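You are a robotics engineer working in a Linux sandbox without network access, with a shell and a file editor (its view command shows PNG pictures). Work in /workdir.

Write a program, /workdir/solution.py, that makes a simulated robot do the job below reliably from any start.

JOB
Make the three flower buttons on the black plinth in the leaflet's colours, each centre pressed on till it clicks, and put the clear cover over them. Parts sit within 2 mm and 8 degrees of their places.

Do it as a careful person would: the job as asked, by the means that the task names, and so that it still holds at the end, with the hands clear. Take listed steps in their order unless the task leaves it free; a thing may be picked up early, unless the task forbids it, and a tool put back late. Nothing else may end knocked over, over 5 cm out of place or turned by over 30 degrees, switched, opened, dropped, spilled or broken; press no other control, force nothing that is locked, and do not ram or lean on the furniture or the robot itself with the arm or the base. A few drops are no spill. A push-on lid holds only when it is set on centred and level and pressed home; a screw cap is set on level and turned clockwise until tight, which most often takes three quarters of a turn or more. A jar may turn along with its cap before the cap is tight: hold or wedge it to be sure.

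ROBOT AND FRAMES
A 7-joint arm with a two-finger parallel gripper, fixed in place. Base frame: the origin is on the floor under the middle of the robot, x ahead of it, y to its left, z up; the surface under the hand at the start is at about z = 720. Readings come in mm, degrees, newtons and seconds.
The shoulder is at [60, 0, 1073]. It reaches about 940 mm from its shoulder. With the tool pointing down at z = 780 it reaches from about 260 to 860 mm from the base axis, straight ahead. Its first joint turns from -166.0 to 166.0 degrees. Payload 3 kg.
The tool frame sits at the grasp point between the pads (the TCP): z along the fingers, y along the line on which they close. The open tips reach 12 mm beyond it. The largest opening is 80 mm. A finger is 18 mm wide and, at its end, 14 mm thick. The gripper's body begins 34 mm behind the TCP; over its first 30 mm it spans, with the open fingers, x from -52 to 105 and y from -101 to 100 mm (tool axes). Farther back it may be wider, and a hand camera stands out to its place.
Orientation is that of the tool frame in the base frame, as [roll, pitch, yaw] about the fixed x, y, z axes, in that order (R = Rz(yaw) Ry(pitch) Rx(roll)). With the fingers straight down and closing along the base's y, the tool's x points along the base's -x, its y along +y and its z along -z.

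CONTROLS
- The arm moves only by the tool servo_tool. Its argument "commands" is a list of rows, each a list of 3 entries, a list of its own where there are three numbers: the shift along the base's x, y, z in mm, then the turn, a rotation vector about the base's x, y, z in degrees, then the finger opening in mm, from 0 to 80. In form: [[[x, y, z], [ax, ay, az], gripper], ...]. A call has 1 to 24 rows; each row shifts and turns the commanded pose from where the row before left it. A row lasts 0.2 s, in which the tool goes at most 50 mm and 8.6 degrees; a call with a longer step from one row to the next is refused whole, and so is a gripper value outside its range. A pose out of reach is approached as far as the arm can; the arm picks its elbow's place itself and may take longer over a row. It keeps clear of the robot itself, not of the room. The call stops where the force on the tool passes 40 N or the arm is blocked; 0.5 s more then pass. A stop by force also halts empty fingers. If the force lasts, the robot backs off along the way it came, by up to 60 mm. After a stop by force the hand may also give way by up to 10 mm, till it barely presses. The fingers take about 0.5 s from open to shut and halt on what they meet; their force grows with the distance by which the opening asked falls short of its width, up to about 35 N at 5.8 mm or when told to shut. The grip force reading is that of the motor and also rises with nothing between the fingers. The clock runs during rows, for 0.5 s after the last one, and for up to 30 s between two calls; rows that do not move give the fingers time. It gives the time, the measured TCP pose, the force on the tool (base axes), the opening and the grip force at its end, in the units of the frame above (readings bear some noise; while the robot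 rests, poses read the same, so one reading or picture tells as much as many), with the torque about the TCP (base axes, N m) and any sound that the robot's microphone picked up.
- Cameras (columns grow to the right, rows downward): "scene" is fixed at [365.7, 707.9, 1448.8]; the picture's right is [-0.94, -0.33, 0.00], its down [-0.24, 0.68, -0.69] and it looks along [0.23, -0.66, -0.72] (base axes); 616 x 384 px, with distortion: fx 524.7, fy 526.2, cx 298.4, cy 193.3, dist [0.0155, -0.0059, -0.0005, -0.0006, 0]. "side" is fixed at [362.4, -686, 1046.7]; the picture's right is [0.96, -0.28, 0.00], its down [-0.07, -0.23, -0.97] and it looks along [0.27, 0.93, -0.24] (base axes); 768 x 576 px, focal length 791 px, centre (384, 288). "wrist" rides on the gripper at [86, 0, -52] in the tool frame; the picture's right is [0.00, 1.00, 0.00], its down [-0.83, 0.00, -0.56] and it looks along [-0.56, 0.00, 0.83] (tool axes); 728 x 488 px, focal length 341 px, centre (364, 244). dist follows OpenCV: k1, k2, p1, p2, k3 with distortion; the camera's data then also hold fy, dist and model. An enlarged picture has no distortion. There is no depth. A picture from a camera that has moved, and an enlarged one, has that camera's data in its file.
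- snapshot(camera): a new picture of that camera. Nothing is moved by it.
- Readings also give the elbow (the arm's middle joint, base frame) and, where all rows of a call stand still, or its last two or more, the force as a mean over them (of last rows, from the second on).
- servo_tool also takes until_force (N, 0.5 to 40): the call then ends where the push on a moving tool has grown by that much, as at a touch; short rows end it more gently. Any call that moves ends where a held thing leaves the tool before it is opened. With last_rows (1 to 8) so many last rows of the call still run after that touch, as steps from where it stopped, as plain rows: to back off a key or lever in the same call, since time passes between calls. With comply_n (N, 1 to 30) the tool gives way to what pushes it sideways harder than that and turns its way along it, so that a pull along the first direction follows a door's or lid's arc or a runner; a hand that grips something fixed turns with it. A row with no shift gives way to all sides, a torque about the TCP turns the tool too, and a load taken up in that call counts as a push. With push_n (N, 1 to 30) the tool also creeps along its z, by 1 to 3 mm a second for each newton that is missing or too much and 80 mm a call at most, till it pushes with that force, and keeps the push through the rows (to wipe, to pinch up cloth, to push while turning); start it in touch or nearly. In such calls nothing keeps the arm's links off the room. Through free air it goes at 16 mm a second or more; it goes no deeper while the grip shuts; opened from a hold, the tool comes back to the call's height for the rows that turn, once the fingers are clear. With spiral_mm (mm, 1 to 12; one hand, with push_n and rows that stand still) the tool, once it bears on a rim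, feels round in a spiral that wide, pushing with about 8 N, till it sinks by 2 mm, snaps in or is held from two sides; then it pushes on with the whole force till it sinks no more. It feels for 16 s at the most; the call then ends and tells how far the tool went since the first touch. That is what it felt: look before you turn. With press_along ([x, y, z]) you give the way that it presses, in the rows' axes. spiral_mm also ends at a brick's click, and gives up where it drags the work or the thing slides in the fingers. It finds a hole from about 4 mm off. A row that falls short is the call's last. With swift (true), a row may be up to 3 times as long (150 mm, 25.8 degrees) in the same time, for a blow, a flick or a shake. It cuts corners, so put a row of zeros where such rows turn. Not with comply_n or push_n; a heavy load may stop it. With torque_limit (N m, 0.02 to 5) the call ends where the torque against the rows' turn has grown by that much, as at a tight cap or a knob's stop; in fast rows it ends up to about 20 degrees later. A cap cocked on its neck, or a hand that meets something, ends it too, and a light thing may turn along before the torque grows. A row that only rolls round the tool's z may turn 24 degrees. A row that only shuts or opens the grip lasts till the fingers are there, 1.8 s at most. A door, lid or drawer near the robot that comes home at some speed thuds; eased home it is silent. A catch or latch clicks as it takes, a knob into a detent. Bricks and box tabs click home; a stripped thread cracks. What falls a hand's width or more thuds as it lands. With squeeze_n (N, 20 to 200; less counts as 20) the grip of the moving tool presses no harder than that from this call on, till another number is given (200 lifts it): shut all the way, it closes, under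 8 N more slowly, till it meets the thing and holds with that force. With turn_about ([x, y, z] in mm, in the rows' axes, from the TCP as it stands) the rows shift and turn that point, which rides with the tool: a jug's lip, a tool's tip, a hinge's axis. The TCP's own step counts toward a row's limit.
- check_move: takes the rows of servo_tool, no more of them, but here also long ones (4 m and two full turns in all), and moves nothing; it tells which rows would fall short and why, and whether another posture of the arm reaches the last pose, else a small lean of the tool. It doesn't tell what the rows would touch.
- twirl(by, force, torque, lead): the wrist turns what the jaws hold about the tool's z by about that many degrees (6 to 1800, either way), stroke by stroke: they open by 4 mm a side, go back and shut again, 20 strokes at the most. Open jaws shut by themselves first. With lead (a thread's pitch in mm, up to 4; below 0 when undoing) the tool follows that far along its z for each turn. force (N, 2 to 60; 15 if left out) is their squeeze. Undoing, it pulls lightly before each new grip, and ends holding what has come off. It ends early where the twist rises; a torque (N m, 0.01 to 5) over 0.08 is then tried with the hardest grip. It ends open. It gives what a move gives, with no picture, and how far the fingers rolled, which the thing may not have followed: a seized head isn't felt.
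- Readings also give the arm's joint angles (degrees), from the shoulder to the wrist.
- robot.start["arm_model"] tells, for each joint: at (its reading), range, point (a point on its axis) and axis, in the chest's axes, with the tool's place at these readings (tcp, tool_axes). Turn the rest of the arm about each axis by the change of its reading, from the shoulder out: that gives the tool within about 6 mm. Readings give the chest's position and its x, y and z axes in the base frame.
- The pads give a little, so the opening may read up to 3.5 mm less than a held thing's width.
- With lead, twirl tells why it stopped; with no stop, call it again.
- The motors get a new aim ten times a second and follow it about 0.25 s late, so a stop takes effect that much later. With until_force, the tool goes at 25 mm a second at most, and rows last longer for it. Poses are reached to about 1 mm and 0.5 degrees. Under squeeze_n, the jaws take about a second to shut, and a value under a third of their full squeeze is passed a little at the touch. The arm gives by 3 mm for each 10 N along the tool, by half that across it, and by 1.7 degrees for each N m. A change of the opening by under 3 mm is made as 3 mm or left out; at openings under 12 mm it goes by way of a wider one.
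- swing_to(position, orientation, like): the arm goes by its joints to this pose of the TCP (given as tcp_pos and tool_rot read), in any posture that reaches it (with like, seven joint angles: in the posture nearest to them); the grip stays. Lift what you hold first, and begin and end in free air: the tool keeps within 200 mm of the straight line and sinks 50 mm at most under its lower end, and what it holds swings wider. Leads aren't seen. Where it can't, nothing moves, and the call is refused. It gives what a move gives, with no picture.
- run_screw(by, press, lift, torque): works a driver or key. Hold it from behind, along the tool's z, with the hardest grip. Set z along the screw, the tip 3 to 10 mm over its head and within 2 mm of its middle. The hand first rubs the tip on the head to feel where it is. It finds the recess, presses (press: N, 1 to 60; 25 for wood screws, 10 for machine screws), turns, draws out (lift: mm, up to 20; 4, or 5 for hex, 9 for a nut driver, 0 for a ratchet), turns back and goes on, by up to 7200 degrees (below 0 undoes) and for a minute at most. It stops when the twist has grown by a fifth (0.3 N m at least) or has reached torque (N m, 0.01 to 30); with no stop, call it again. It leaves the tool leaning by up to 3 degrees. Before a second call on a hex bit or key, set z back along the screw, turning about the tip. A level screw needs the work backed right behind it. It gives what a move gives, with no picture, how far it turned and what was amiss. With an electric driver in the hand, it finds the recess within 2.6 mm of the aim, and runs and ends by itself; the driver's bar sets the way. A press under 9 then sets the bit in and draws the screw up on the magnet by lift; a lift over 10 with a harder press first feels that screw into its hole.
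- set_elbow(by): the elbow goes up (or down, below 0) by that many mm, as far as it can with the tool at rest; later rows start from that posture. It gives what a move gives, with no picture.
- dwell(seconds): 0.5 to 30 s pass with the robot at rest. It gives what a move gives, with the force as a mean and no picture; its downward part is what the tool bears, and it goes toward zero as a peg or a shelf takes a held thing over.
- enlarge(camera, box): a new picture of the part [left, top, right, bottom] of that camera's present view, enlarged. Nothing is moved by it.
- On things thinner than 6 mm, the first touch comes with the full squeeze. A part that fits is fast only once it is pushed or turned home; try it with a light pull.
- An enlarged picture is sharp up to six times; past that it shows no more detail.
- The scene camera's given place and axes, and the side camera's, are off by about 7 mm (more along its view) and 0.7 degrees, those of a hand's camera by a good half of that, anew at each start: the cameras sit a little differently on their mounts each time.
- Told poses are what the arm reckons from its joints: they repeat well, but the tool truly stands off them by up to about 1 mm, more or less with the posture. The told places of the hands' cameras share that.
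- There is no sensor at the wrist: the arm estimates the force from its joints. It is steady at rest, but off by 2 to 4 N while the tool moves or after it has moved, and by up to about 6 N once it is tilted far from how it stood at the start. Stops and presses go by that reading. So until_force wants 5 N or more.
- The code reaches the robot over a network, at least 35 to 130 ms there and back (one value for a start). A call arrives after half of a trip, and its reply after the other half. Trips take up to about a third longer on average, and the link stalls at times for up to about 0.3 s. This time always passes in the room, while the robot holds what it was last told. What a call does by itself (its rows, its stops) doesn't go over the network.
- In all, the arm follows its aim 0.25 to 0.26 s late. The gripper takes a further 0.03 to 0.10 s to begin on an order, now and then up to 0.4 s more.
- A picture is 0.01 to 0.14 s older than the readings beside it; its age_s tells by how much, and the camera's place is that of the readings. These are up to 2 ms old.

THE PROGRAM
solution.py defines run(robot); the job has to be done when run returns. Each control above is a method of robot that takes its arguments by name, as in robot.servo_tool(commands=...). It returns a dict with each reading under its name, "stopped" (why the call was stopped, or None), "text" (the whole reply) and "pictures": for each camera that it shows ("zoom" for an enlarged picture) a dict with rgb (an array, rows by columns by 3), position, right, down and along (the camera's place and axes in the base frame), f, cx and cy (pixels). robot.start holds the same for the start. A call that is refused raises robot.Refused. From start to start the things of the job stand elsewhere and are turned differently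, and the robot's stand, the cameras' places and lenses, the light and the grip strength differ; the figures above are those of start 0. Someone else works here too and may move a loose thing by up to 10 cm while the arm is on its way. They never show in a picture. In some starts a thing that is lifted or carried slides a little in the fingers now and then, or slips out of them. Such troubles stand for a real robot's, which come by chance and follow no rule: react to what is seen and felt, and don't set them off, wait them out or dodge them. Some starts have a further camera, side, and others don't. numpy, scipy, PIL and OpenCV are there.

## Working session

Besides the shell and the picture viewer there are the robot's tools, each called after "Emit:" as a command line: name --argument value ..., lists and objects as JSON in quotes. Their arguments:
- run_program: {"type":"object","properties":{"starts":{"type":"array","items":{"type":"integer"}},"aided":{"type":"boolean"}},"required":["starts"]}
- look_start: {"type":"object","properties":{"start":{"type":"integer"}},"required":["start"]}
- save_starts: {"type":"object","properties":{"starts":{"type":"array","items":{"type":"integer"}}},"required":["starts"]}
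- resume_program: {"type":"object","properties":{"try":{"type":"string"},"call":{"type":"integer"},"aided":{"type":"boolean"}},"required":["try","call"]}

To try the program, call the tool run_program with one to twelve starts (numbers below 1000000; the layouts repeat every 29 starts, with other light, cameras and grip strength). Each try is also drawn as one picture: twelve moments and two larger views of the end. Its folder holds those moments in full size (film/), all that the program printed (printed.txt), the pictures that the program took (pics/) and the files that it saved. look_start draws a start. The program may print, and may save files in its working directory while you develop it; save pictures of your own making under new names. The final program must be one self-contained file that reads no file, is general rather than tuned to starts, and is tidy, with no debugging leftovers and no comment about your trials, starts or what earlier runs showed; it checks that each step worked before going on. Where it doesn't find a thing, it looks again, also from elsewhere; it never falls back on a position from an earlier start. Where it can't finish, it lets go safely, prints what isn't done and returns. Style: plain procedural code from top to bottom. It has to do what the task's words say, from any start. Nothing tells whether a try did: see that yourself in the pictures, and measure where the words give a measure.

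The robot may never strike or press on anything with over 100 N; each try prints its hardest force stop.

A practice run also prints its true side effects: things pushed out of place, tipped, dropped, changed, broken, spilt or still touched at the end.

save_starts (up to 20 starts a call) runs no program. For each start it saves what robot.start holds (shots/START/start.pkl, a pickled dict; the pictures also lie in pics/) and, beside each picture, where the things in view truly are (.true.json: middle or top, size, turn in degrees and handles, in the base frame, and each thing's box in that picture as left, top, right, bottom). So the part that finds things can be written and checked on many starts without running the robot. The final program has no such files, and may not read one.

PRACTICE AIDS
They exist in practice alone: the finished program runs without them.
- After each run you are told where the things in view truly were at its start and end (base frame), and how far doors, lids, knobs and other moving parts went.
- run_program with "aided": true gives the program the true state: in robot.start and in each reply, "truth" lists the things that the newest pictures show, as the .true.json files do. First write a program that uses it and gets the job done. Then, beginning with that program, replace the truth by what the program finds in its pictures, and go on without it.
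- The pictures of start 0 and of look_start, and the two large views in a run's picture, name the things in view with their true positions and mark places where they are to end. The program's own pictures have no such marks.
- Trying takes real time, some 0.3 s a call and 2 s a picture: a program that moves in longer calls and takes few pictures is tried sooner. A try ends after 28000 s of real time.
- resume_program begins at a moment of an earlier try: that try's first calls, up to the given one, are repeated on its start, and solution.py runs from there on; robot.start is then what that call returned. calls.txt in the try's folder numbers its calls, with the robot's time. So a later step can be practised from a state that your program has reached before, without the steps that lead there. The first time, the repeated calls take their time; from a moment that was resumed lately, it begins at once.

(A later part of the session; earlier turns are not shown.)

```bash
cd /workdir/dev && cat p4_find.py
```

```text
# ---------------------------------------------------------------- maps of the table, one pixel to the mm

MAP = 900
RESTING = (3.0, 3.0, 0.4, 0.3, 0.3, 10.0)


def finger_mask(view):
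    """1 where the picture shows the room, 0 on the fingers, on the load and at its border."""
    mask = np.pad(np.ones(np.subtract(view["rgb"].shape[:2], 6), np.float32), 3)
    for low, high in screens(view, True):
        corners = apply(view["tool"], box_points(low - 2.0, high + 2.0, 100.0))
        cv2.fillConvexPoly(mask, cv2.convexHull(project(view, corners).astype(np.int32)), 0.0)
    return mask


def top_view(views, z, kind=None):
    """The views laid on a level plane and averaged: their colours or, for a kind of thing, their edges."""
    points = np.stack(np.meshgrid(np.arange(MAP), np.arange(MAP), [z]), -1)[:, :, 0] + np.r_[state["corner"], 0]
    total, weights = 0.0, 1e-3
    for view in views:
        pixels = project(view, points).astype(np.float32)
        source = tones(view, kind) if kind else view["rgb"].astype(np.float32)
        flat, mask = (cv2.remap(image, pixels, None, cv2.INTER_LINEAR, borderMode=cv2.BORDER_REPLICATE)
                      for image in (source, finger_mask(view)))
        depth = np.maximum((points - view["pose"][:3, 3]) @ view["pose"][:3, 2], 50.0)
        weight = (mask * view["f"] ** 2 * (view["pose"][2, 3] - z) / depth ** 3).astype(np.float32)[..., None]
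        total = total + weight * (edge_field(flat, 1.0, 0.012) if kind else flat)
        weights = weights + weight
    return total / weights


def on_map(image, points):
    return sample(image, np.asarray(points)[..., :2] - state["corner"])


def matched(spectrum, spots, ways):
    """For each shift of an outline (its spots and their directions): how well it agrees with a square field of edges."""
    size = len(spectrum)
    columns, rows = np.round(spots[:, :2]).astype(int).T % size
    template = np.zeros((size, size, 2), np.float32)
    np.add.at(template, (rows, columns), -doubled(ways) / len(spots))
    return fft.irfft2((spectrum * fft.rfft2(template, axes=(0, 1)).conj()).sum(2), (size, size))


def outline_scores(field, edges, yaws):
    """For each place on the map: how well the outline agrees with the edges there at its best yaw, and that yaw."""
    spectrum = fft.rfft2(field, axes=(0, 1))
    scores, best = np.full((MAP, MAP), -1.0), np.zeros((MAP, MAP))
    for yaw in yaws:
        score = matched(spectrum, apply(turn(z=yaw), edges[:, :3]), apply(turn(z=yaw), edges[:, 3:6]))
        best[score > scores] = yaw
        scores = np.maximum(scores, score)
    return scores, best


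def peaks(scores, yaws, z, spacing, count):
    """The poses at the best local maxima that lie before the leaflet and within the arm's reach."""
    rows, columns = np.nonzero(scores == cv2.dilate(scores, np.ones((2 * spacing + 1,) * 2, np.uint8)))
    places = np.c_[np.c_[columns, rows] + state["corner"], np.full(len(rows), z)]
    allowed = (leaflet_gaps(places) > 0.0) & (abs(np.hypot(*places[:, :2].T) - 630.0) < 330.0)
    allowed &= distance_transform_edt(state["colours"].sum(2) > 1.0)[rows, columns] > 20.0
    order = [index for index in np.argsort(-scores[rows, columns]) if allowed[index]][:count]
    return [shift(*places[index]) @ turn(z=yaws[rows[index], columns[index]]) for index in order]


def colours_at(views, points):
    """The colours in which the views show these points, as rows; the sharpest views come first."""
    ranked = sorted(views, key=lambda view: -pixels_per_mm(view, np.mean(points, 0)))
    return [sample(view["rgb"], project(view, points)).astype(float) for view in ranked if in_sight(view, points).all()]


# ---------------------------------------------------------------- finding the things

def leaflet_plane(points):
    """The leaning plane that holds most of these points: its origin at the foot, x sideways, z out of the paper."""
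    options = []
    for yaw in bearing(state["middle"]) - 90.0 + np.arange(-45.0, 45.0, 0.25):
        plane = shift(z=TABLE) @ turn(z=yaw) @ turn(x=90.0 - LEAFLET_LEAN)
        depths = np.sort(apply(inverse(plane), points)[:, 2])
        counts = np.searchsorted(depths, depths + 4.0) - np.arange(len(depths))
        first = np.argmax(counts)
        back = np.median(depths[first:first + counts[first]]) / np.cos(np.radians(LEAFLET_LEAN))
        options.append((counts[first], shift(*-back * direction(yaw + 90.0)) @ plane))
    return max(options, key=lambda option: option[0])


def find_leaflet(views, matches):
    """The leaflet's plane and, along its foot, the distance to the nearest paper; None if too little print is seen."""
    points, misses, sound = triangulate(views, matches, state["mount"])
    points = points[sound & (abs(misses) < 2.0) & (abs(points[:, 2] - TABLE - 150.0) < 125.0)]
    count, plane = leaflet_plane(points) if len(points) else (0, None)
    if count < 30:
        return None
    local = apply(inverse(plane), points)
    printed = local[abs(local[:, 2]) < 15.0, 0]
    sideways = np.arange(-1000.0, 1001.0)
    grid = apply(plane, np.stack(np.meshgrid(sideways, np.arange(8.0, 100.0, 8.0), [0.0]), -1).reshape(-1, 3))
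    votes, seen = 0.0, 0.5
    for view in views:
        pixels, visible = project(view, grid), in_sight(view, grid)
        upward = unit(project(view, grid + plane[:3, 1]) - pixels)
        votes = votes - visible * (sample(edge_field(tones(view, "leaflet"), 1.5, 0.03), pixels) * doubled(upward)).sum(1)
        seen = seen + visible
    upright = (votes / seen).reshape(-1, len(sideways)).mean(0)
    held = (abs(sideways[:, None] - printed) < LEAFLET_HALF).sum(1)
    middle = sideways[np.argmax((np.roll(upright, LEAFLET_HALF) + np.roll(upright, -LEAFLET_HALF)) * (held > 0.9 * held.max()))]
    # Another sheet may stand in the same row, so only a strip without print on each side counts as free.
    beyond = abs(sideways - middle) - LEAFLET_HALF
    others = np.r_[printed[abs(printed - middle) > LEAFLET_HALF + 60.0], np.inf]
    bare = (beyond > 0.0) & (beyond < 130.0) & (abs(sideways[:, None] - others).min(1) > 30.0)
    return {"pose": plane, "sideways": sideways, "bare": distance_transform_edt(bare)}


def brightness(colours):
    return np.log(np.sum(colours, -1) + 30.0)


def tint(colours):
    """Red against green and green against blue, as shares of the whole and measured from the table's."""
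    return -np.diff(colours, axis=-1) / (np.sum(colours, -1, keepdims=True) + 30.0) - state["table tint"]


def band_mean(image, inner, outer):
    radius = np.hypot(*np.mgrid[-outer:outer + 1, -outer:outer + 1])
    band = np.float32((radius >= inner) & (radius <= outer))
    return cv2.filter2D(image, -1, band / band.sum())


def band_spread(image, inner, outer):
    return np.sqrt(np.maximum(band_mean(image ** 2, inner, outer) - band_mean(image, inner, outer) ** 2, 0.0))


def round_about(image, pose, *radii):
    """A map's values on circles about a place."""
    return on_map(image, apply(pose, np.vstack([circle(radius, 0.0, 24)[:, :3] for radius in radii])))


def colourfulness(pose, *radii):
    return np.median(np.linalg.norm(tint(round_about(state["colours"], pose, *radii)), axis=1))


def roundness(field, radius):
    """For each place on the map, how well a circle near it agrees with the edges."""
    return cv2.dilate(outline_scores(field, circle(radius, 0.0, 60), [0.0])[0].astype(np.float32), np.ones((7, 7), np.uint8))


def find_backs(field):
    """Ivory discs that are brighter than the table round them: (score, pose), the best first."""
    light, hue = brightness(state["colours"]), np.linalg.norm(tint(state["colours"]) - IVORY, axis=2).astype(np.float32)
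    rounds = roundness(field, DISC_RADIUS)
    scores = band_mean(light, 4, 10) - band_mean(light, 13, 16) - 4.0 * np.maximum(band_mean(hue, 0, 10) - 0.04, 0.0)
    found = []
    for pose in peaks(scores * rounds, np.zeros_like(scores), TABLE + BACK_FOOT, 9, 40):
        disc, outside = round_about(state["colours"], pose, 7.0, 9.0), round_about(light, pose, 16.0)
        score = min(np.percentile(brightness(disc), 30) - np.percentile(outside, 60), 0.3) * on_map(rounds, pose[:3, 3])
        if np.linalg.norm(np.median(tint(disc), 0) - IVORY) < 0.06 and colourfulness(pose, 18.0) < 0.035:
            found.append((float(score), pose))
    return sorted((pair for pair in found if pair[0] > 0.04), key=lambda pair: -pair[0])


def find_centres(field, backs):
    """Small colourless spots full of reflections on the calm table: (score, pose), the best first."""
    light, hue = brightness(state["colours"]), np.linalg.norm(tint(state["colours"]), axis=2).astype(np.float32)
    for back in backs:
        cv2.circle(light, np.int32(back[:2, 3] - state["corner"]).tolist(), 14, float(np.median(round_about(light, back, 19.0))), -1)
    rounds = roundness(field, CENTRE_PROFILE[0][0] + 0.3)
    gleam = cv2.dilate(light, np.ones((7, 7), np.uint8)) - band_mean(light, 11, 16)
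    scores = band_mean(np.minimum(band_spread(light, 0, 8), gleam) - 2.0 * band_mean(hue, 0, 8), 0, 4) * band_mean(rounds, 0, 4)
    found = []
    for pose in peaks(scores, np.zeros_like(scores), TABLE, 7, 80):
        inside, outside = round_about(light, pose, 2.0, 4.0, 6.0), round_about(light, pose, 13.0, 16.0)
        level = np.median(outside)
        score = min(inside.std(), inside.max() - level) - np.percentile(abs(outside - level), 65)
        if colourfulness(pose, 3.0, 6.0) < 0.07 and colourfulness(pose, 14.0) < 0.035:
            found.append((float(score * on_map(rounds, pose[:3, 3])), pose))
    return sorted((pair for pair in found if pair[0] > 0.03), key=lambda pair: -pair[0])


def colour_of(views, kind, pose):
    """The name of a ring's colour, by its petals."""
    offset, radius = PETALS[kind]
    seen = colours_at(views, apply(pose, circle(offset + 0.2 * radius, 1.5, 5)[:, :3]))
    if not seen:
        return None
    hue = tint(np.median(np.vstack(seen[:3]), 0))
    if np.linalg.norm(hue) < 0.09:
        return "white"
    return min(HUES[kind], key=lambda name: abs(wrapped(bearing(hue) - HUES[kind][name])))


def find_rings(views, field, kind):
    scores, yaws = outline_scores(field, ring_outline(np.array([0, 0, 1000.0]), kind), np.arange(0, 72, 6))
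    poses = [fit(views, kind, pose, RESTING, (2.0, 1.5)) for pose in peaks(scores, yaws, TABLE + RING_ON_PEG, 12, 10)]
    return sorted(((agreement(views, kind, pose), pose) for pose in poses), key=lambda pair: -pair[0])


def label_side(views, pose):
    """Above 0 where the golden label is on the base's -y side, below 0 where it is on the other."""
    golden = []
    for side in (-1, 1):
        spots = apply(pose, line((-30, side * BASE[1], -16.5), (30, side * BASE[1], -16.5), 3.0)[:, :3])
        facing = [view for view in views if side * unit(view["pose"][:3, 3] - spots.mean(0)) @ pose[:3, 1] > 0.2]
        golden.append(max([np.median(tint(colours).sum(1)) - 0.11 for colours in colours_at(facing, spots)], default=0.0))
    return golden[0] - golden[1]


def find_plinths(views, field):
    scores, yaws = outline_scores(field, seats_outline(np.array([0, 0, 1000.0])), np.arange(0, 360, 1.5))
    poses = [fit(views, "plinth", pose, RESTING, (2.0, 1.5)) for pose in peaks(scores, yaws, TABLE + PLINTH_TOP, 20, 8)]
    return sorted(((agreement(views, "plinth", pose), pose) for pose in poses), key=lambda pair: -pair[0])


def find_covers(field):
    scores, yaws = outline_scores(field, rectangle(COVER[0] - 1.0, COVER[1] - 1.0, 0.0, 1.0), np.arange(0, 180, 1.5))
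    poses = peaks(scores, yaws, TABLE + COVER[2], 12, 15)
    return [(float(on_map(scores.astype(np.float32), pose[:3, 3])), pose) for pose in poses if apart(pose, state["plinth"]) > 50.0]


def ways_to_lie(kind):
    """The orientations that a fallen part is tried in."""
    if kind == "cover":
        leans = [turn(x=angle) for angle in range(-30, 31, 10)] + [turn(y=angle) for angle in (-16, -8, 8, 16)]
        return [turn(z=yaw) @ lean for yaw in range(0, 180, 3) for lean in leans]
    tilts = {"back": (0, 20, TIPPED, 60, 85, 108, 130, 155, 180), "centre": (0, 30, 60, 90, 120, 150, 180)}.get(kind, (0, 18, 33, 48))
    return [turn(*tilt * direction(way)) @ turn(z=spin) for tilt in tilts for way in range(0, 360, 24 if tilt % 180 else 360)
            for spin in (range(0, 72, 9) if kind in PETALS else [0])]


def scan(views, kind, place, span, heights):
    """The poses, the best first, in which the part's outline meets edges in all the views, within the span of a place."""
    cell = (span + abs(corners_of(kind)).max() + 4.0) / 128
    steps = (np.arange(256) - 128) * cell
    plane = np.stack(np.meshgrid(steps, steps, [0.0]), -1)[:, :, 0] + place
    steps = steps[abs(steps) <= span]
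    volume = np.stack(np.meshgrid(steps + place[0], steps + place[1], heights), -1)

    def flattened(view, points):
        eye = view["pose"][:3, 3]
        return (eye + (points - eye) * (place[2] - eye[2]) / (points[..., 2:] - eye[2]) - place)[..., :2] / cell

    fields = [edge_field(sample(tones(view, kind), project(view, plane)), 1.2, 0.012) * in_sight(view, plane)[..., None] for view in views]
    spectra = [fft.rfft2(field, axes=(0, 1)) for field in fields]
    spots = [np.float32(flattened(view, volume) + 128) for view in views]
    ways, scores, best = ways_to_lie(kind), np.full(volume.shape[:3], -1.0, np.float32), np.zeros(volume.shape[:3], int)
    for number, way in enumerate(ways):
        pose, score = shift(*place) @ way, 0.0
        for view, spectrum, spot in zip(views, spectra, spots):
            edges = outline(kind, apply(inverse(pose), view["pose"][:3, 3]))
            here, on = (flattened(view, apply(pose, edges[:, :3] + by * edges[:, 3:6])) for by in (0.0, 0.1))
            score = score + sample(matched(spectrum, here, unit(on - here)), spot)
        best[score > scores] = number
        scores = np.maximum(scores, score)
    top = scores.max(2)
    rows, columns = np.nonzero(top == cv2.dilate(top, np.ones((11, 11), np.uint8)))
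    found = [(row, column, np.argmax(scores[row, column])) for row, column in zip(rows, columns)]
    return [shift(*volume[index]) @ ways[best[index]] for index in sorted(found, key=lambda index: -scores[index])]


# ---------------------------------------------------------------- the survey of the table

# Poses to look from: bearing against the table's middle, distance, height and heading against the bearing.
SWEEPS = (((-22, 470, 990, 0), (0, 470, 990, 0), (24, 470, 990, 0), (20, 690, 960, 0), (0, 690, 960, 0), (-20, 690, 960, 0)),
          ((-28, 500, 960, 20), (-5, 430, 960, -10), (28, 500, 960, -20), (26, 710, 930, -15), (9, 720, 930, 10),
           (-8, 720, 930, -10), (-26, 710, 930, 15)))


def sweep_poses():
    stops = [(bearing(state["middle"]) + turned, *rest) for turned, *rest in SWEEPS[state["sweeps"] % len(SWEEPS)]]
    return [tool_pose(radius * direction(angle) + [0, 0, z], angle + heading) for angle, radius, z, heading in stops]


def sweep():
    """Pictures of the whole table, each with the tool's reading; every other sweep takes them from elsewhere."""
    views = []
    for pose in sweep_poses():
        while leaflet_gap(pose) < 20.0:
            pose = shift(*-10.0 * direction(bearing(pose[:3, 3]))) @ pose
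        travel(pose, 80.0)
        views.append({**hand_view(state["robot"].snapshot(camera="wrist")["pictures"]["wrist"]), "read": state["tool"]})
    state["sweeps"] += 1
    return views


def calibrate():
    """Learn from a sweep, or from two if need be, how the camera sits and where the leaflet stands: the views."""
    views = []
    for _ in SWEEPS:
        views += sweep()
        offsets = [difference(state["camera"], inverse(view["read"]) @ view["told"]) for view in views]
        state["camera"] = nudged(state["camera"], np.mean(offsets, 0))
        matches = matched_rays(views)
        state["mount"], score = solve_mount(views, matches)
        for view in views:
            view.update(tool=view["told"] @ inverse(state["camera"]), pose=view["told"] @ state["mount"])
        state["leaflet"] = find_leaflet(views, matches)
        if score > 0.6 and state["leaflet"] is not None:
            break
    return views


def map_table(views):
    """Map the table's colours, and how much each place looks like something other than bare table."""
    state["colours"], state["table tint"] = top_view(views, TABLE + 7.0), 0.0
    state["table tint"] = np.median(tint(state["colours"][250:-250, 250:-250]).reshape(-1, 2), 0)
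    light = brightness(state["colours"])
    lighter = light - cv2.medianBlur(np.uint8(36.0 * light), 121) / 36.0
    odd = np.maximum(np.linalg.norm(tint(state["colours"]), axis=2) / 0.1, lighter / 0.5)
    state["clutter"] = cv2.GaussianBlur(np.float32(np.clip(1.5 * odd - 0.5, 0.0, 1.0)), (0, 0), 2.5)


def misses_at(kind, pose):
    """How often a thing of this kind was looked for there in vain."""
    return sum(kind == other and apart(pose, place) < 10.0 for other, place in state["misses"])


def likeliest(kind, found):
    """The poses of the finds, best first, without the parts already seated."""
    seated = [proper_pose(*part) for part in state["built"]] if kind != "plinth" else []
    ranked = sorted(found, key=lambda pair: -pair[0] * 0.6 ** misses_at(kind, pair[1]))
    return [pose for _, pose in ranked if all(apart(pose, part) > 22.0 for part in seated)]


def survey(views=None):
    """Look over the whole table for the plinth and for the parts that are still to be used."""
    views = views or sweep()
    map_table(views)
    plinths = likeliest("plinth", find_plinths(views, top_view(views, TABLE + PLINTH_TOP + 2.0 * bool(state["built"]), "plinth")))
    if plinths and not (state["plinth checked"] and agreement(views, "seats", state["plinth"]) > 0.5):
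        state.update({"plinth": plinths[0], "plinth checked": False})
    wanted = [step[:2] for step in steps_left()[holding():]]
    field = top_view(views, TABLE + RING_ON_PEG, "large")
    found = {("back", None): likeliest("back", find_backs(top_view(views, TABLE + BACK_FOOT, "back")))[:wanted.count(("back", None))],
             ("cover", None): likeliest("cover", find_covers(top_view(views, TABLE + COVER[2], "cover")))}
    found["centre", None] = likeliest("centre", find_centres(top_view(views, TABLE + 5.0, "centre"), found["back", None]))
    for kind in {kind for kind, _ in wanted} & set(PETALS):
        for pose in likeliest(kind, find_rings(views, field, kind)):
            found.setdefault((kind, colour_of(views, kind, pose)), []).append(pose)
    state["things"] = [{"kind": kind, "colour": colour, "pose": found[kind, colour].pop(0), "fallen": False}
                       for kind, colour in wanted if found.get((kind, colour))]
```

```bash
cd /workdir/dev && cat p5_job.py
```

```text
# ---------------------------------------------------------------- looking closely

LEAST_AGREEMENT = {"back": 0.55, "large": 0.5, "small": 0.5, "centre": 0.3, "cover": 0.45, "seats": 0.33}
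OTHER_SIDES = (0.0, 60.0, -50.0, 120.0)
FALLEN = (4.0, 4.0, 4.0, 12.0, 12.0, 12.0)


def guesses_for(kind, pose):
    """The ways in which a thing at about this pose may rest."""
    place = shift(*pose[:3, 3])
    if kind in PETALS:
        return [place @ turn(z=yaw) for yaw in range(0, 72, 6)]
    if kind == "back":
        return [place] + [place @ turn(z=way) @ turn(y=TIPPED) for way in range(0, 360, 20)]
    return [place, place @ shift(z=10.0) @ turn(x=180.0)] if kind == "centre" else [pose @ turn(z=yaw) for yaw in range(-3, 4)]


def slack_for(thing):
    return FALLEN if thing["fallen"] else (3.0, 3.0, 1.0, 8.0, 8.0, 8.0) if tilt_of(thing["pose"]) > 10.0 else RESTING


def looks_right(views, thing, pose):
    """Whether each view shows the thing's outline at about this pose, and a ring's colour."""
    kind = thing["kind"]
    scores = [best_fit([view], kind, [pose], 1.0, (1.0, 1.0, 0.1, 1.0, 1.0, 1.0))[0] for view in views]
    return min(scores, default=0.0) > LEAST_AGREEMENT[kind] and (kind not in PETALS or colour_of(views, kind, pose) == thing["colour"])


def inspect(thing):
    """Look at the thing from above and fit it there: the views, or none if it is not in its place."""
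    kind, pose = thing["kind"], thing["pose"]
    turned = OTHER_SIDES[misses_at(kind, pose) % len(OTHER_SIDES)]
    travel(viewpoint(pose[:3, 3], 130.0 if kind == "cover" else 85.0, 50.0, turned), 80.0)
    views = look_at(kind, pose, 16.0)
    pose = best_fit(views, kind, guesses_for(kind, pose), 12.0 if kind == "centre" else 7.0, RESTING)[1]
    pose = fit(views, kind, pose, slack_for({**thing, "pose": pose}), (0.8, 0.5, 0.4))
    if not looks_right(views, thing, pose):
        return []
    thing["pose"] = pose
    return views


def views_round(place, size, height, ahead):
    """Views of a square about the place, from three sides."""
    views = []
    for turned in (-60.0, 40.0, 140.0):
        travel(viewpoint(place, height, ahead, turned), 80.0)
        views += look(box_points(place - [size, size, 12.0], place + [size, size, 12.0], 1000.0), 0.0)
    return views


def search(thing):
    """Look round the thing's last place for it, however it may lie: close views of it, or none."""
    kind, place = thing["kind"], np.r_[thing["pose"][:2, 3], TABLE + 22.0]
    size, seated = abs(corners_of(kind)).max(), [proper_pose(*part) for part in state["built"] if part[0] == thing["kind"]]
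    views = views_round(place, 90.0 + size, 170.0 + size, -25.0)
    poses = scan(views, kind, place, 90.0, TABLE + np.arange(0.0, 50.0, 3.0) + 30.0 * (kind == "cover"))
    poses = [pose for pose in poses if all(np.linalg.norm(pose[:3, 3] - part[:3, 3]) > 7.0 for part in seated)]
    poses = [pose for pose in poses[:40] if kind not in PETALS or colour_of(views, kind, pose) == thing["colour"]]
    poses = [fit(views, kind, pose, FALLEN, (2.0, 1.5, 1.0, 0.7)) for pose in poses[:10]]
    for pose in sorted(poses, key=lambda pose: -agreement(views, kind, pose))[:3]:
        views = views_round(pose[:3, 3], size + 12.0, 65.0 + size, 20.0)
        guesses = [pose] + scan(views, kind, pose[:3, 3], 10.0, pose[2, 3] + np.arange(-10.0, 10.1, 1.0))[:2]
        pose = max((fit(views, kind, guess, FALLEN, (1.5, 1.0, 0.7, 0.5)) for guess in guesses), key=lambda pose: agreement(views, kind, pose))
        if looks_right(views, thing, pose):
            thing.update(pose=pose, fallen=True)
            return views
    return []


def locate(kind, colour):
    """Find a loose part of this kind, surveying the table anew where need be: the thing and close views of it."""
    corners = [state["middle"] + [x, y, 0] for x in (-90, 90) for y in (-90, 90)]
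    rim = [state["middle"] + 260.0 * direction(angle) for angle in range(0, 360, 40)]
    for attempt in range(4):
        thing = next((thing for thing in state["things"] if (thing["kind"], thing["colour"]) == (kind, colour)), None)
        if thing:
            views = [] if thing["fallen"] else inspect(thing)
            views = views or (search(thing) if thing["fallen"] or attempt else [])
            if views:
                return thing, views
            state["misses"].append((kind, thing["pose"]))
        survey()
    for place in corners + [place for place in rim if 330.0 < np.hypot(*place[:2]) < 930.0]:
        thing = {"kind": kind, "colour": colour, "pose": shift(*place), "fallen": True}
        views = search(thing)
        if views:
            state["things"].insert(0, thing)
            return thing, views
    return None, []


def check_plinth():
    """Make sure of the plinth's place and, by its label and the parts on it, of which way round it stands."""
    for _ in range(5):
        if state["plinth checked"]:
            return True
        pose, views = state["plinth"], []
        for side in (-1, 1):
            spot = apply(pose, [0, side * 105.0, 0])
            travel(viewpoint(spot, 100.0, 86.0, bearing(-side * pose[:3, 1]) - bearing(spot)), 80.0)
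            views += look_at("plinth", pose, 10.0)
        pose = best_fit(views, "plinth", guesses_for("plinth", pose) + guesses_for("plinth", pose @ turn(z=180.0)), 6.0, RESTING)[1]
        sureness = label_side(views, pose) + agreement(views, "seats", pose) - agreement(views, "seats", pose @ turn(z=180.0))
        pose = pose @ turn(z=180.0 * (sureness < 0))
        if abs(sureness) > 0.04 and min((agreement([view], "seats", pose) for view in views), default=0.0) > LEAST_AGREEMENT["seats"]:
            state.update({"plinth": pose, "plinth checked": True})
        else:
            state["misses"].append(("plinth", state["plinth"]))
            survey()
    return state["plinth checked"]


def see_plinth():
    """Look at the plinth, which is easily pushed, from where the hand is: its pose, or None after a new survey if it is gone."""
    views = look_at("plinth", state["plinth"], 4.0)
    guesses = [state["plinth"] @ turn(z=yaw) for yaw in (-3.0, -1.5, 0.0, 1.5, 3.0)]
    pose = best_fit(views, "plinth", guesses, 5.0, (2.0, 2.0, 0.4, 0.1, 0.1, 1.0))[1]
    if agreement(views, "seats", pose) < LEAST_AGREEMENT["seats"]:
        state["plinth checked"] = False
        survey()
        return None
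    state["plinth"] = nudged(state["plinth"], difference(state["plinth"], pose) * [1, 1, 0, 0, 0, 1])
    return pose


# ---------------------------------------------------------------- picking up

# Per kind: the width between the pads, how much wider they come in, and the fingertips' level in the part's frame.
GRIPS = {"back": (7.0, 8.0, 1.3), "large": (39.7, 10.0, -3.5), "small": (28.3, 10.0, -2.6),
         "centre": (15.0, 7.0, 1.0), "cover": (57.0, 13.0, -10.0)}
HOVER = 32.0


def lowest_tip(tool, width):
    return apply(tool, [(x, y * width / 2, TIP) for x in (-9.0, 9.0) for y in (-1, 1)])[:, 2].min()


def pitched(heading, pitch, place=(0.0, 0.0, 0.0)):
    """A tool pose that leans about the line on which the fingers close; above 0 the hand camera goes up."""
    return tool_pose(place, heading, pitch * direction(heading + 90.0))


def grasp_pose(thing, heading, pitch, aside):
    """The tool with its pads about the part's axis and its lowest fingertip at the proper level; the angles are in the part's frame."""
    kind = thing["kind"]
    width, _, level = GRIPS[kind]
    # With a leaning tool, the low centre is only reached by the pads' lower corner.
    aside += {"cover": 12.0, "centre": np.sign(pitch) * np.clip(0.14 * (abs(pitch) - 12.0), 0.0, 3.0)}.get(kind, 0.0)
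    local = pitched(heading, pitch) @ shift(aside, 0, -8.0)
    if kind in PETALS:
        offset, radius = PETALS[kind]
        level -= 3.0 * np.sin(np.radians(abs(pitch)))
        local = local @ shift(y=np.sign(np.cos(np.radians(5 * bearing(local[:3, 1])))) * (offset + radius - width / 2))
    return thing["pose"] @ shift(z=level - lowest_tip(local, width)) @ local


def clutter_cost(tool, opening, thing):
    """A cost for low parts of the hand over anything but bare table."""
    cost = 0.0
    for points, weight in ((BODY_POINTS, 8.0), (finger_points(opening), 12.0 * (thing["fallen"] or thing["kind"] in ("back", "centre")))):
        points = apply(tool, points)
        low = np.clip((TABLE + 36.0 - points[:, 2]) / 15.0, 0.0, 1.0) * (np.hypot(*(points - thing["pose"][:3, 3])[:, :2].T) > 18.0)
        over = low * on_map(state["clutter"], points)
        cost += weight * (0.5 * over.max() + over.sum() / (low.sum() + 1.0))
    return cost


def best_option(options, opening):
    """Of options (cost, tool pose, thing, plan) the plan that, all told, suits the hand best; None if it reaches none."""
    ranked = []
    for cost, tool, thing, plan in options:
        heading = tool_angles(tool)[0]
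        blocked = sum(apart(tool, other) < 25.0 and abs(wrapped(heading - tool_angles(other)[0], 180.0)) < 20.0 for other in state["blocked"])
        ranked.append((cost + awkwardness(tool) + 8.0 * blocked, tool, thing, plan))
    least, best = np.inf, None
    for cost, tool, thing, plan in sorted(ranked, key=lambda option: option[0]):
        if cost < least and leaflet_gap(tool) > 5.0:
            gap = clearance(tool, opening, thing["pose"])
            cost += 2.0 * max(5.0 - gap, 0.0) + 30.0 * (gap < 0.5) + clutter_cost(tool, opening, thing)
            if cost < least and (tilt_of(tool) < 32.0 or reachable(*poses_between(state["tool"], tool, 150.0, 40.0))):
                least, best = cost, plan
    return best


def plan_grasp(thing):
    """The best heading, pitch and shift aside to take the thing with, or None."""
    kind, options = thing["kind"], []
    headings = (0.0, 180.0) if kind == "cover" else np.arange(18.0, 360.0, 36.0) if kind in PETALS else np.arange(0.0, 360.0, 7.5)
    pitches = (0.0,) if kind == "cover" else np.arange(-35.0, 36.0, 5.0)
    for plan in product(headings, pitches, (0.0, -4.0, 4.0) if thing["fallen"] and kind not in PETALS else (0.0,)):
        tool = grasp_pose(thing, *plan)
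        options.append((abs(plan[1]) / 3.0 + abs(plan[2]) + 15.0 * abs(tool[2, 1]), tool, thing, plan))
    return best_option(options, sum(GRIPS[kind][:2]))


def draw_nearer(thing):
    """Slide the cover toward the robot with the fingertips on its top, till the hand has room to take it."""
    pose = thing["pose"]
    inward = -np.sign(pose[:3, 1] @ pose[:3, 3]) * unit(pose[:3, 1] * [1, 1, 0])
    distance = 8.0 + next((d for d in range(5, 80, 5) if plan_grasp({**thing, "pose": shift(*d * inward) @ pose})), 80.0)
    options = []
    for heading, sign in ((bearing(-inward), -1.0), (bearing(inward), 1.0)):
        for pitch in np.arange(0.0, 26.0, 5.0):
            tool = pitched(heading, sign * pitch)
            tool = shift(*pose[:3, 3] - [0, 0, lowest_tip(tool, 80.0)] - apply(tool, [0, 0, TIP]) * [1, 1, 0]) @ tool
            options.append((awkwardness(tool) + pitch / 5.0 + 2.0 * max(10.0 - clearance(tool, 80.0, pose), 0.0), tool))
    cost, tool = min(options, key=lambda option: option[0])
    if np.isfinite(cost) and travel(shift(z=HOVER) @ tool, 80.0):
        if agreement(look_at("cover", pose), "cover", pose) > 0.15 and move(shift(z=5.0) @ tool, step=10.0) and lower(shift(z=-5.0) @ tool, 1.0) > 1.0:
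            move(shift(*distance * inward) @ state["tool"], step=3.0, push_n=8.0, press_along=[0.0, 0.0, -1.0])
            thing["pose"] = shift(*distance * inward) @ pose
        rise(HOVER)


def let_go():
    state["load"] = NO_LOAD
    set_grip(state["width"] + 7.0)


def grasp(thing, views, aim, width):
    """Shut the fingers on the thing, in the tool pose that aim gives for it: its pose in the tool frame, or None."""
    kind = thing["kind"]
    if not travel(shift(z=HOVER) @ aim(thing), width + GRIPS[kind][1]):
        state["blocked"].append(aim(thing))
        return None
    close_views = look_at(kind, thing["pose"])
    score, pose = best_fit(close_views, kind, [thing["pose"]], 2.0, np.minimum(slack_for(thing), 1.0))
    if score < 0.6 * LEAST_AGREEMENT[kind]:
        return None
    thing["pose"] = fit(views[-2:] + close_views, kind, pose, slack_for(thing), (0.8, 0.5, 0.4), thing["pose"])
    tool, state["width"] = aim(thing), width
    settle(shift(z=HOVER) @ tool, 0.5)
    # A ring that lies flat is taken with the fingertips on what it lies on.
    if lower(tool, 5.0) > (-GRIPS[kind][2] - 0.3 if kind in PETALS else 1.5):
        state["blocked"].append(tool)
        rise(HOVER)
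        return None
    set_grip(0.0)
    if not width - 4.0 < state["opening"] < width + 3.5:
        thing["fallen"] = True
        let_go()
        rise(HOVER)
        return None
    held = inverse(tool) @ thing["pose"]
    held[0:3:2, 3] = (inverse(state["tool"]) @ thing["pose"])[0:3:2, 3]
    state["load"] = apply(held, corners_of(kind))
    state["things"] = [other for other in state["things"] if other is not thing]
    return held


def pick(thing, views, floor=-np.inf):
    """Take hold of the part as it is to be set, with the fingertips over a floor: its pose in the tool frame, or None."""
    plan, width = plan_grasp(thing), GRIPS[thing["kind"]][0]

    def aim(thing):
        tool = grasp_pose(thing, *plan)
        return shift(z=max(floor - lowest_tip(tool, width), 0.0)) @ tool

    if plan is None and thing["kind"] == "cover":
        draw_nearer(thing)
    return plan and grasp(thing, views, aim, width)


def leave(thing, pose):
    """Open the hand and go up, and remember that the part lies somehow near this pose, or near where it was lost."""
    thing.update(pose=pose if holding() else shift(*state["dropped"]), fallen=True)
    state["things"].insert(0, thing)
    let_go()
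    rise(HOVER, 10.0)


def set_down(thing, held, pose):
    """Put the held part down in this pose."""
    tool = pose @ inverse(held)
    if holding() and travel(shift(z=20.0) @ tool):
        lower(tool)
    leave(thing, pose)


# ---------------------------------------------------------------- turning a fallen part over

# Per kind: the width across its rim, and the rim's level in its frame.
RIMS = {"back": (2 * DISC_RADIUS, -1.0), "centre": (15.0, 3.0)}
PITCHES = np.array([-33.0, -22.0, -11.0, 0.0, 14.0, 28.0, 42.0, 53.0])


def rim_grasp_pose(thing, heading, pitch):
    """The tool with its pads across the part's rim and the fingertips just over what it lies on."""
    width, level = RIMS[thing["kind"]]
    tool = pitched(heading, pitch, apply(thing["pose"], [0, 0, level])) @ shift(pitch / 12.0, 0, -5.0)
    floor = apply(thing["pose"], corners_of(thing["kind"]))[:, 2].min()
    return shift(z=max(floor + 1.5 - lowest_tip(tool, width), 0.0)) @ tool


def turn_over(thing, views):
    """Take a part that lies the wrong way up, and put it on bare table turned as far toward upright as the hand can lean."""
    kind, axis, options = thing["kind"], thing["pose"][:3, 2], []
    for plan in product(bearing(axis) + np.arange(0.0, 360.0, 20.0 if abs(axis[2]) > 0.96 else 180.0), PITCHES):
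        tool = rim_grasp_pose(thing, *plan)
        slants = [np.degrees(np.arccos((pitched(plan[0], pitch) @ inverse(tool))[2, :3] @ axis)) for pitch in PITCHES]
        options.append((max(min(slants), 20.0) / 4.0, tool, thing, (plan, PITCHES[np.argmin(slants)])))
    plan, pitch = best_option(options, RIMS[kind][0] + GRIPS[kind][1]) or (None, None)
    held = plan and grasp(thing, views, lambda thing: rim_grasp_pose(thing, *plan), RIMS[kind][0])
    if held is None:
        return
    rise(12.0, 4.0)
    options, hand = [], np.vstack([BODY_POINTS, finger_points(RIMS[kind][0]), state["load"]])
    for x, y in product(np.arange(-150.0, 151.0, 50.0), repeat=2):
        spot = state["middle"] + [x, y, 0]
        room = min(distance_to(spot[None] + [0, 0, 10.0], *obstacle) for obstacle in obstacles())
        crowding = max(70.0 - room, 0.0) / 5.0 + 30.0 * round_about(state["clutter"], shift(*spot), 0.0, 20.0, 40.0).mean()
        for heading in range(0, 360, 30):
            tool = pitched(heading, pitch, spot)
            tool = shift(z=TABLE + 1.0 - apply(tool, hand)[:, 2].min()) @ tool
            cost = crowding + apart(tool, state["tool"]) / 100.0 + max(60.0 - spare_reach(tool), 0.0) / 10.0
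            options.append((cost, tool, {**thing, "pose": tool @ held}, tool @ held))
    pose = best_option(options, RIMS[kind][0] + 7.0)
    set_down(thing, held, thing["pose"] if pose is None else pose)


# ---------------------------------------------------------------- setting the parts

# Per kind: how far over its seat it first meets its guide, and the height over the plinth that the fingertips keep there.
ENTRY = {"back": 7.0, "large": 11.0, "small": 8.0, "centre": 5.0, "cover": 6.0}
FLOOR = {"back": 2.7, "large": 0.7, "small": 5.7, "centre": 8.7, "cover": 0.0}
IN_HAND = {"back": (1.5, 0.5, 1.5, 1.0, 6.0, 1.0), "large": (2.0, 0.5, 2.0, 2.0, 5.0, 2.0), "small": (2.0, 0.5, 2.0, 2.0, 5.0, 2.0),
           "centre": (1.0, 0.3, 0.5, 0.3, 0.5, 0.3), "cover": (2.0, 0.3, 1.0, 0.2, 2.0, 0.2)}


def plan_seat(kind, held, seat):
    """Of the turns in which the part is rightly seated, the one that suits the hand best."""
    costs = {}
    for yaw in range(0, 360, {"large": 72, "small": 72, "cover": 180}.get(kind, 10)):
        goal = proper_pose(kind, seat) @ turn(z=yaw)
        tool = goal @ inverse(held)
        costs[yaw] = awkwardness(tool) + 2.0 * max(6.0 - clearance(tool, GRIPS[kind][0] + 7.0, goal), 0.0)
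    return min(costs, key=costs.get)


def see_held(kind, held):
    """Look at the part in the fingers, where it may have slid or swung: its pose in the tool frame, or None if unseen."""
    views = [from_tool(view) for view in look_at(kind, state["tool"] @ held, 10.0)]
    pitch = bearing(-held[2::-2, 2]) * (kind == "back")
    guesses = [nudged(held, [0, 0, sunk, 0, angle, 0]) for sunk in ((0.0,) if kind == "centre" else (0.0, 3.0, 6.0))
               for angle in {0.0, -pitch / 2, -pitch}]
    score, pose = best_fit(views, "bare centre" if kind == "centre" else kind, guesses, (6.0, 0.6), IN_HAND[kind])
    return pose if score > 0.33 else None


def see_seat(kind, seat):
    """Look at the plinth and at the seat's post: the part's proper pose, or None if the plinth is gone."""
    plinth = see_plinth()
    if plinth is None:
        return None
    goal = plinth @ on_plinth(kind, seat)
    if kind not in ("back", "cover"):
        post = plinth @ on_plinth("back", seat)
        score, post = best_fit(look(apply(post, [[0, 0, 8.0]]), 12.0), "post", [post], 2.0, (0.5, 0.5, 0.05, 0.1, 0.1, 0.1))
        if score > 0.45:
            goal[:2, 3] = post[:2, 3]
    return goal


def press_home(clicks):
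    """Push the centre down till it has clicked and bears firmly: whether it clicked since the given count."""
    for _ in range(10):
        if state["force"][2] > (9.0 if state["clicks"] > clicks else 26.0) or not servo([np.array([0, 0, -1.5, 0, 0, 0])]):
            break
    return state["clicks"] > clicks


def insert(kind, goal, held, feeling):
    """Lower the part onto its seat, feeling round for it if told to: whether it went on."""
    tool = goal @ inverse(held)
    above = shift(z=ENTRY[kind] + 3.0) @ tool
    bottom = tool[2, 3] + max(goal[2, 3] - SEATED[kind] + FLOOR[kind] - lowest_tip(tool, GRIPS[kind][0]), 0.0)
    near = 3.5 if kind in ("back", "centre") else 2.5
    if not move(above, step=10.0):
        return False
    settle(above, 0.25)
    short = lower(at_height(tool, bottom)) if holding() else np.inf
    if short > near and holding():
        short = lower(at_height(state["tool"], bottom), 1.0, 12.0)
    if short > max(near, ENTRY[kind] - 3.0) and feeling and holding():
        servo([STILL] * 3, push_n=8.0, spiral_mm=3.0, press_along=[0.0, 0.0, -1.0])
        short = state["tool"][2, 3] - bottom
    return short < near and holding()


def turned_from(goal, pose):
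    """By how much a ring is turned against its proper pose."""
    return wrapped(bearing(pose[:3, 0]) - bearing(goal[:3, 0]), 72.0)


def sits_right(kind, goal):
    """Look at the part that was set down: whether it lies in its place."""
    turns = range(-36, 36, 6) if kind in PETALS else [0]
    score, pose = best_fit(look_at(kind, goal, 8.0), kind, [goal @ turn(z=yaw) for yaw in turns], 5.0, (1.0, 1.0, 0.3, 3.0, 3.0, 5.0))
    return score > LEAST_AGREEMENT[kind] and apart(goal, pose) < 4.0 and tilt_of(pose) < 6.0 and (kind not in PETALS or abs(turned_from(goal, pose)) < 5.0)


def place(thing, grasped, seat):
    """Lift the part, carry it to its seat and set it there: whether it sits right."""
    kind, held, clicks, tries, unseen = thing["kind"], grasped, state["clicks"], 0, 0
    rise(12.0, 4.0)
    for _ in range(8):
        if tries > 4 or unseen > 1 or not holding() or not check_plinth():
            break
        spin = turn(z=plan_seat(kind, held, seat))
        hover = shift(z=ENTRY[kind] + (30.0 if kind == "cover" else 20.0)) @ proper_pose(kind, seat) @ spin
        goal = see_seat(kind, seat) if holding() and travel(hover @ inverse(held)) else None
        seen = None if goal is None else see_held(kind, grasped)
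        if seen is None:
            unseen += goal is not None
            continue
        held, state["load"] = seen, apply(seen, corners_of(kind))
        home = insert(kind, goal @ spin, held, tries > 1)
        if kind == "centre":
            home = (home or state["clicks"] > clicks) and press_home(clicks)
        if home:
            let_go()
            rise(HOVER, 10.0, 2)
            if kind == "centre" or sits_right(kind, goal):
                return True
            state["things"].insert(0, {**thing, "pose": goal, "fallen": True})
            return False
        tries += 1
        rise(ENTRY[kind] + 10.0, 4.0)
    set_down(thing, held, thing["pose"])
    return False


def on_seat(thing, seat):
    """Whether the part lies on its guide, down at its seat."""
    goal, pose = proper_pose(thing["kind"], seat), thing["pose"]
    along = abs(pose[:3, 0] @ goal[:3, 0]) if thing["kind"] == "cover" else 1.0
    return apart(goal, pose) < 5.0 and abs(pose[2, 3] - goal[2, 3]) < 3.5 and pose[2, 2] > 0.99 and along > 0.995


def finish_on_seat(thing, views, seat):
    """Turn a ring on its post the right way, or press a centre home where it sits: whether the part now sits right."""
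    kind = thing["kind"]
    goal = proper_pose(kind, seat)
    if kind != "centre" and (kind not in PETALS or abs(turned_from(goal, thing["pose"])) < 4.0):
        state["things"] = [other for other in state["things"] if other is not thing]
        return True
    held = pick(thing, views, state["plinth"][2, 3] + FLOOR[kind])
    if held is None:
        return False
    pose = state["tool"] @ held
    if kind in PETALS:
        move(pose @ turn(z=-turned_from(goal, pose)) @ inverse(held))
    elif press_home(state["clicks"]):
        let_go()
        rise(HOVER, 10.0)
        return True
    leave(thing, pose)
    return False


# ---------------------------------------------------------------- the job

def begin(robot):
    """Take stock of the robot, learn how its hand camera sits and survey the table."""
    wrist, scene = (robot.start["pictures"][camera] for camera in ("wrist", "scene"))
    state.clear()
    state.update({"robot": robot, "clicks": 0, "grip": 80.0, "load": NO_LOAD, "mount": np.eye(4), "leaflet": None, "sweeps": 0,
                  "built": [], "things": [], "misses": [], "blocked": [], "plinth checked": False})
    note(robot.start)
    state["camera"] = inverse(state["tool"]) @ told_pose(wrist)
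    state["lens"] = {"f": wrist["f"], "middle": np.array([wrist["cx"], wrist["cy"]]), "size": wrist["rgb"].shape[1::-1]}
    along = np.array(scene["along"])
    state["middle"] = scene["position"] + along * (TABLE - scene["position"][2]) / along[2]
    state.update({"corner": np.round(state["middle"][:2]) - MAP // 2, "plinth": shift(*state["middle"] + [0, 0, PLINTH_TOP])})
    unwind(sweep_poses()[0])
    survey(calibrate())


def add_part(kind, colour, seat):
    """Do one step of the leaflet: whether it is done."""
    for _ in range(12):
        thing, views = locate(kind, colour) if check_plinth() else (None, [])
        if thing is None:
            return False
        if on_seat(thing, seat):
            if finish_on_seat(thing, views, seat):
                return True
        elif kind in RIMS and thing["pose"][2, 2] < 0.5:
            turn_over(thing, views)
        else:
            held = pick(thing, views)
            if held is not None and place(thing, held, seat):
                return True
    return False


def flower_right(seat):
    """Look whether the seat's rings still lie as they should. The step of one that does not is to be done again."""
    travel(viewpoint(proper_pose("back", seat)[:3, 3], 85.0, 50.0), 80.0)
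    plinth = see_plinth()
    for kind, colour, _ in [step for step in STEPS if step[0] in PETALS and step[2] == seat and plinth is not None]:
        if not sits_right(kind, plinth @ on_plinth(kind, seat)):
            state["built"].remove((kind, seat))
            state["things"].insert(0, {"kind": kind, "colour": colour, "pose": proper_pose(kind, seat), "fallen": True})
            return False
    return plinth is not None


def run(robot):
    begin(robot)
    for _ in range(len(STEPS) + 8):
        if not steps_left() or not check_plinth():
            break
        kind, colour, seat = steps_left()[0]
        if all(flower_right(other) for other in {"centre": [seat], "cover": range(len(SEATS))}.get(kind, [])):
            if not add_part(kind, colour, seat):
                break
            state["built"].append((kind, seat))
    travel(viewpoint(520.0 * direction(bearing(state["tool"][:3, 3])), TABLE + 220.0, 0.0), 80.0)
    for kind, colour, seat in steps_left():
        print("Not done:", "the cover" if kind == "cover" else f"button {seat + 1}: {kind}" + (f" {colour} ring" if colour else ""))
```

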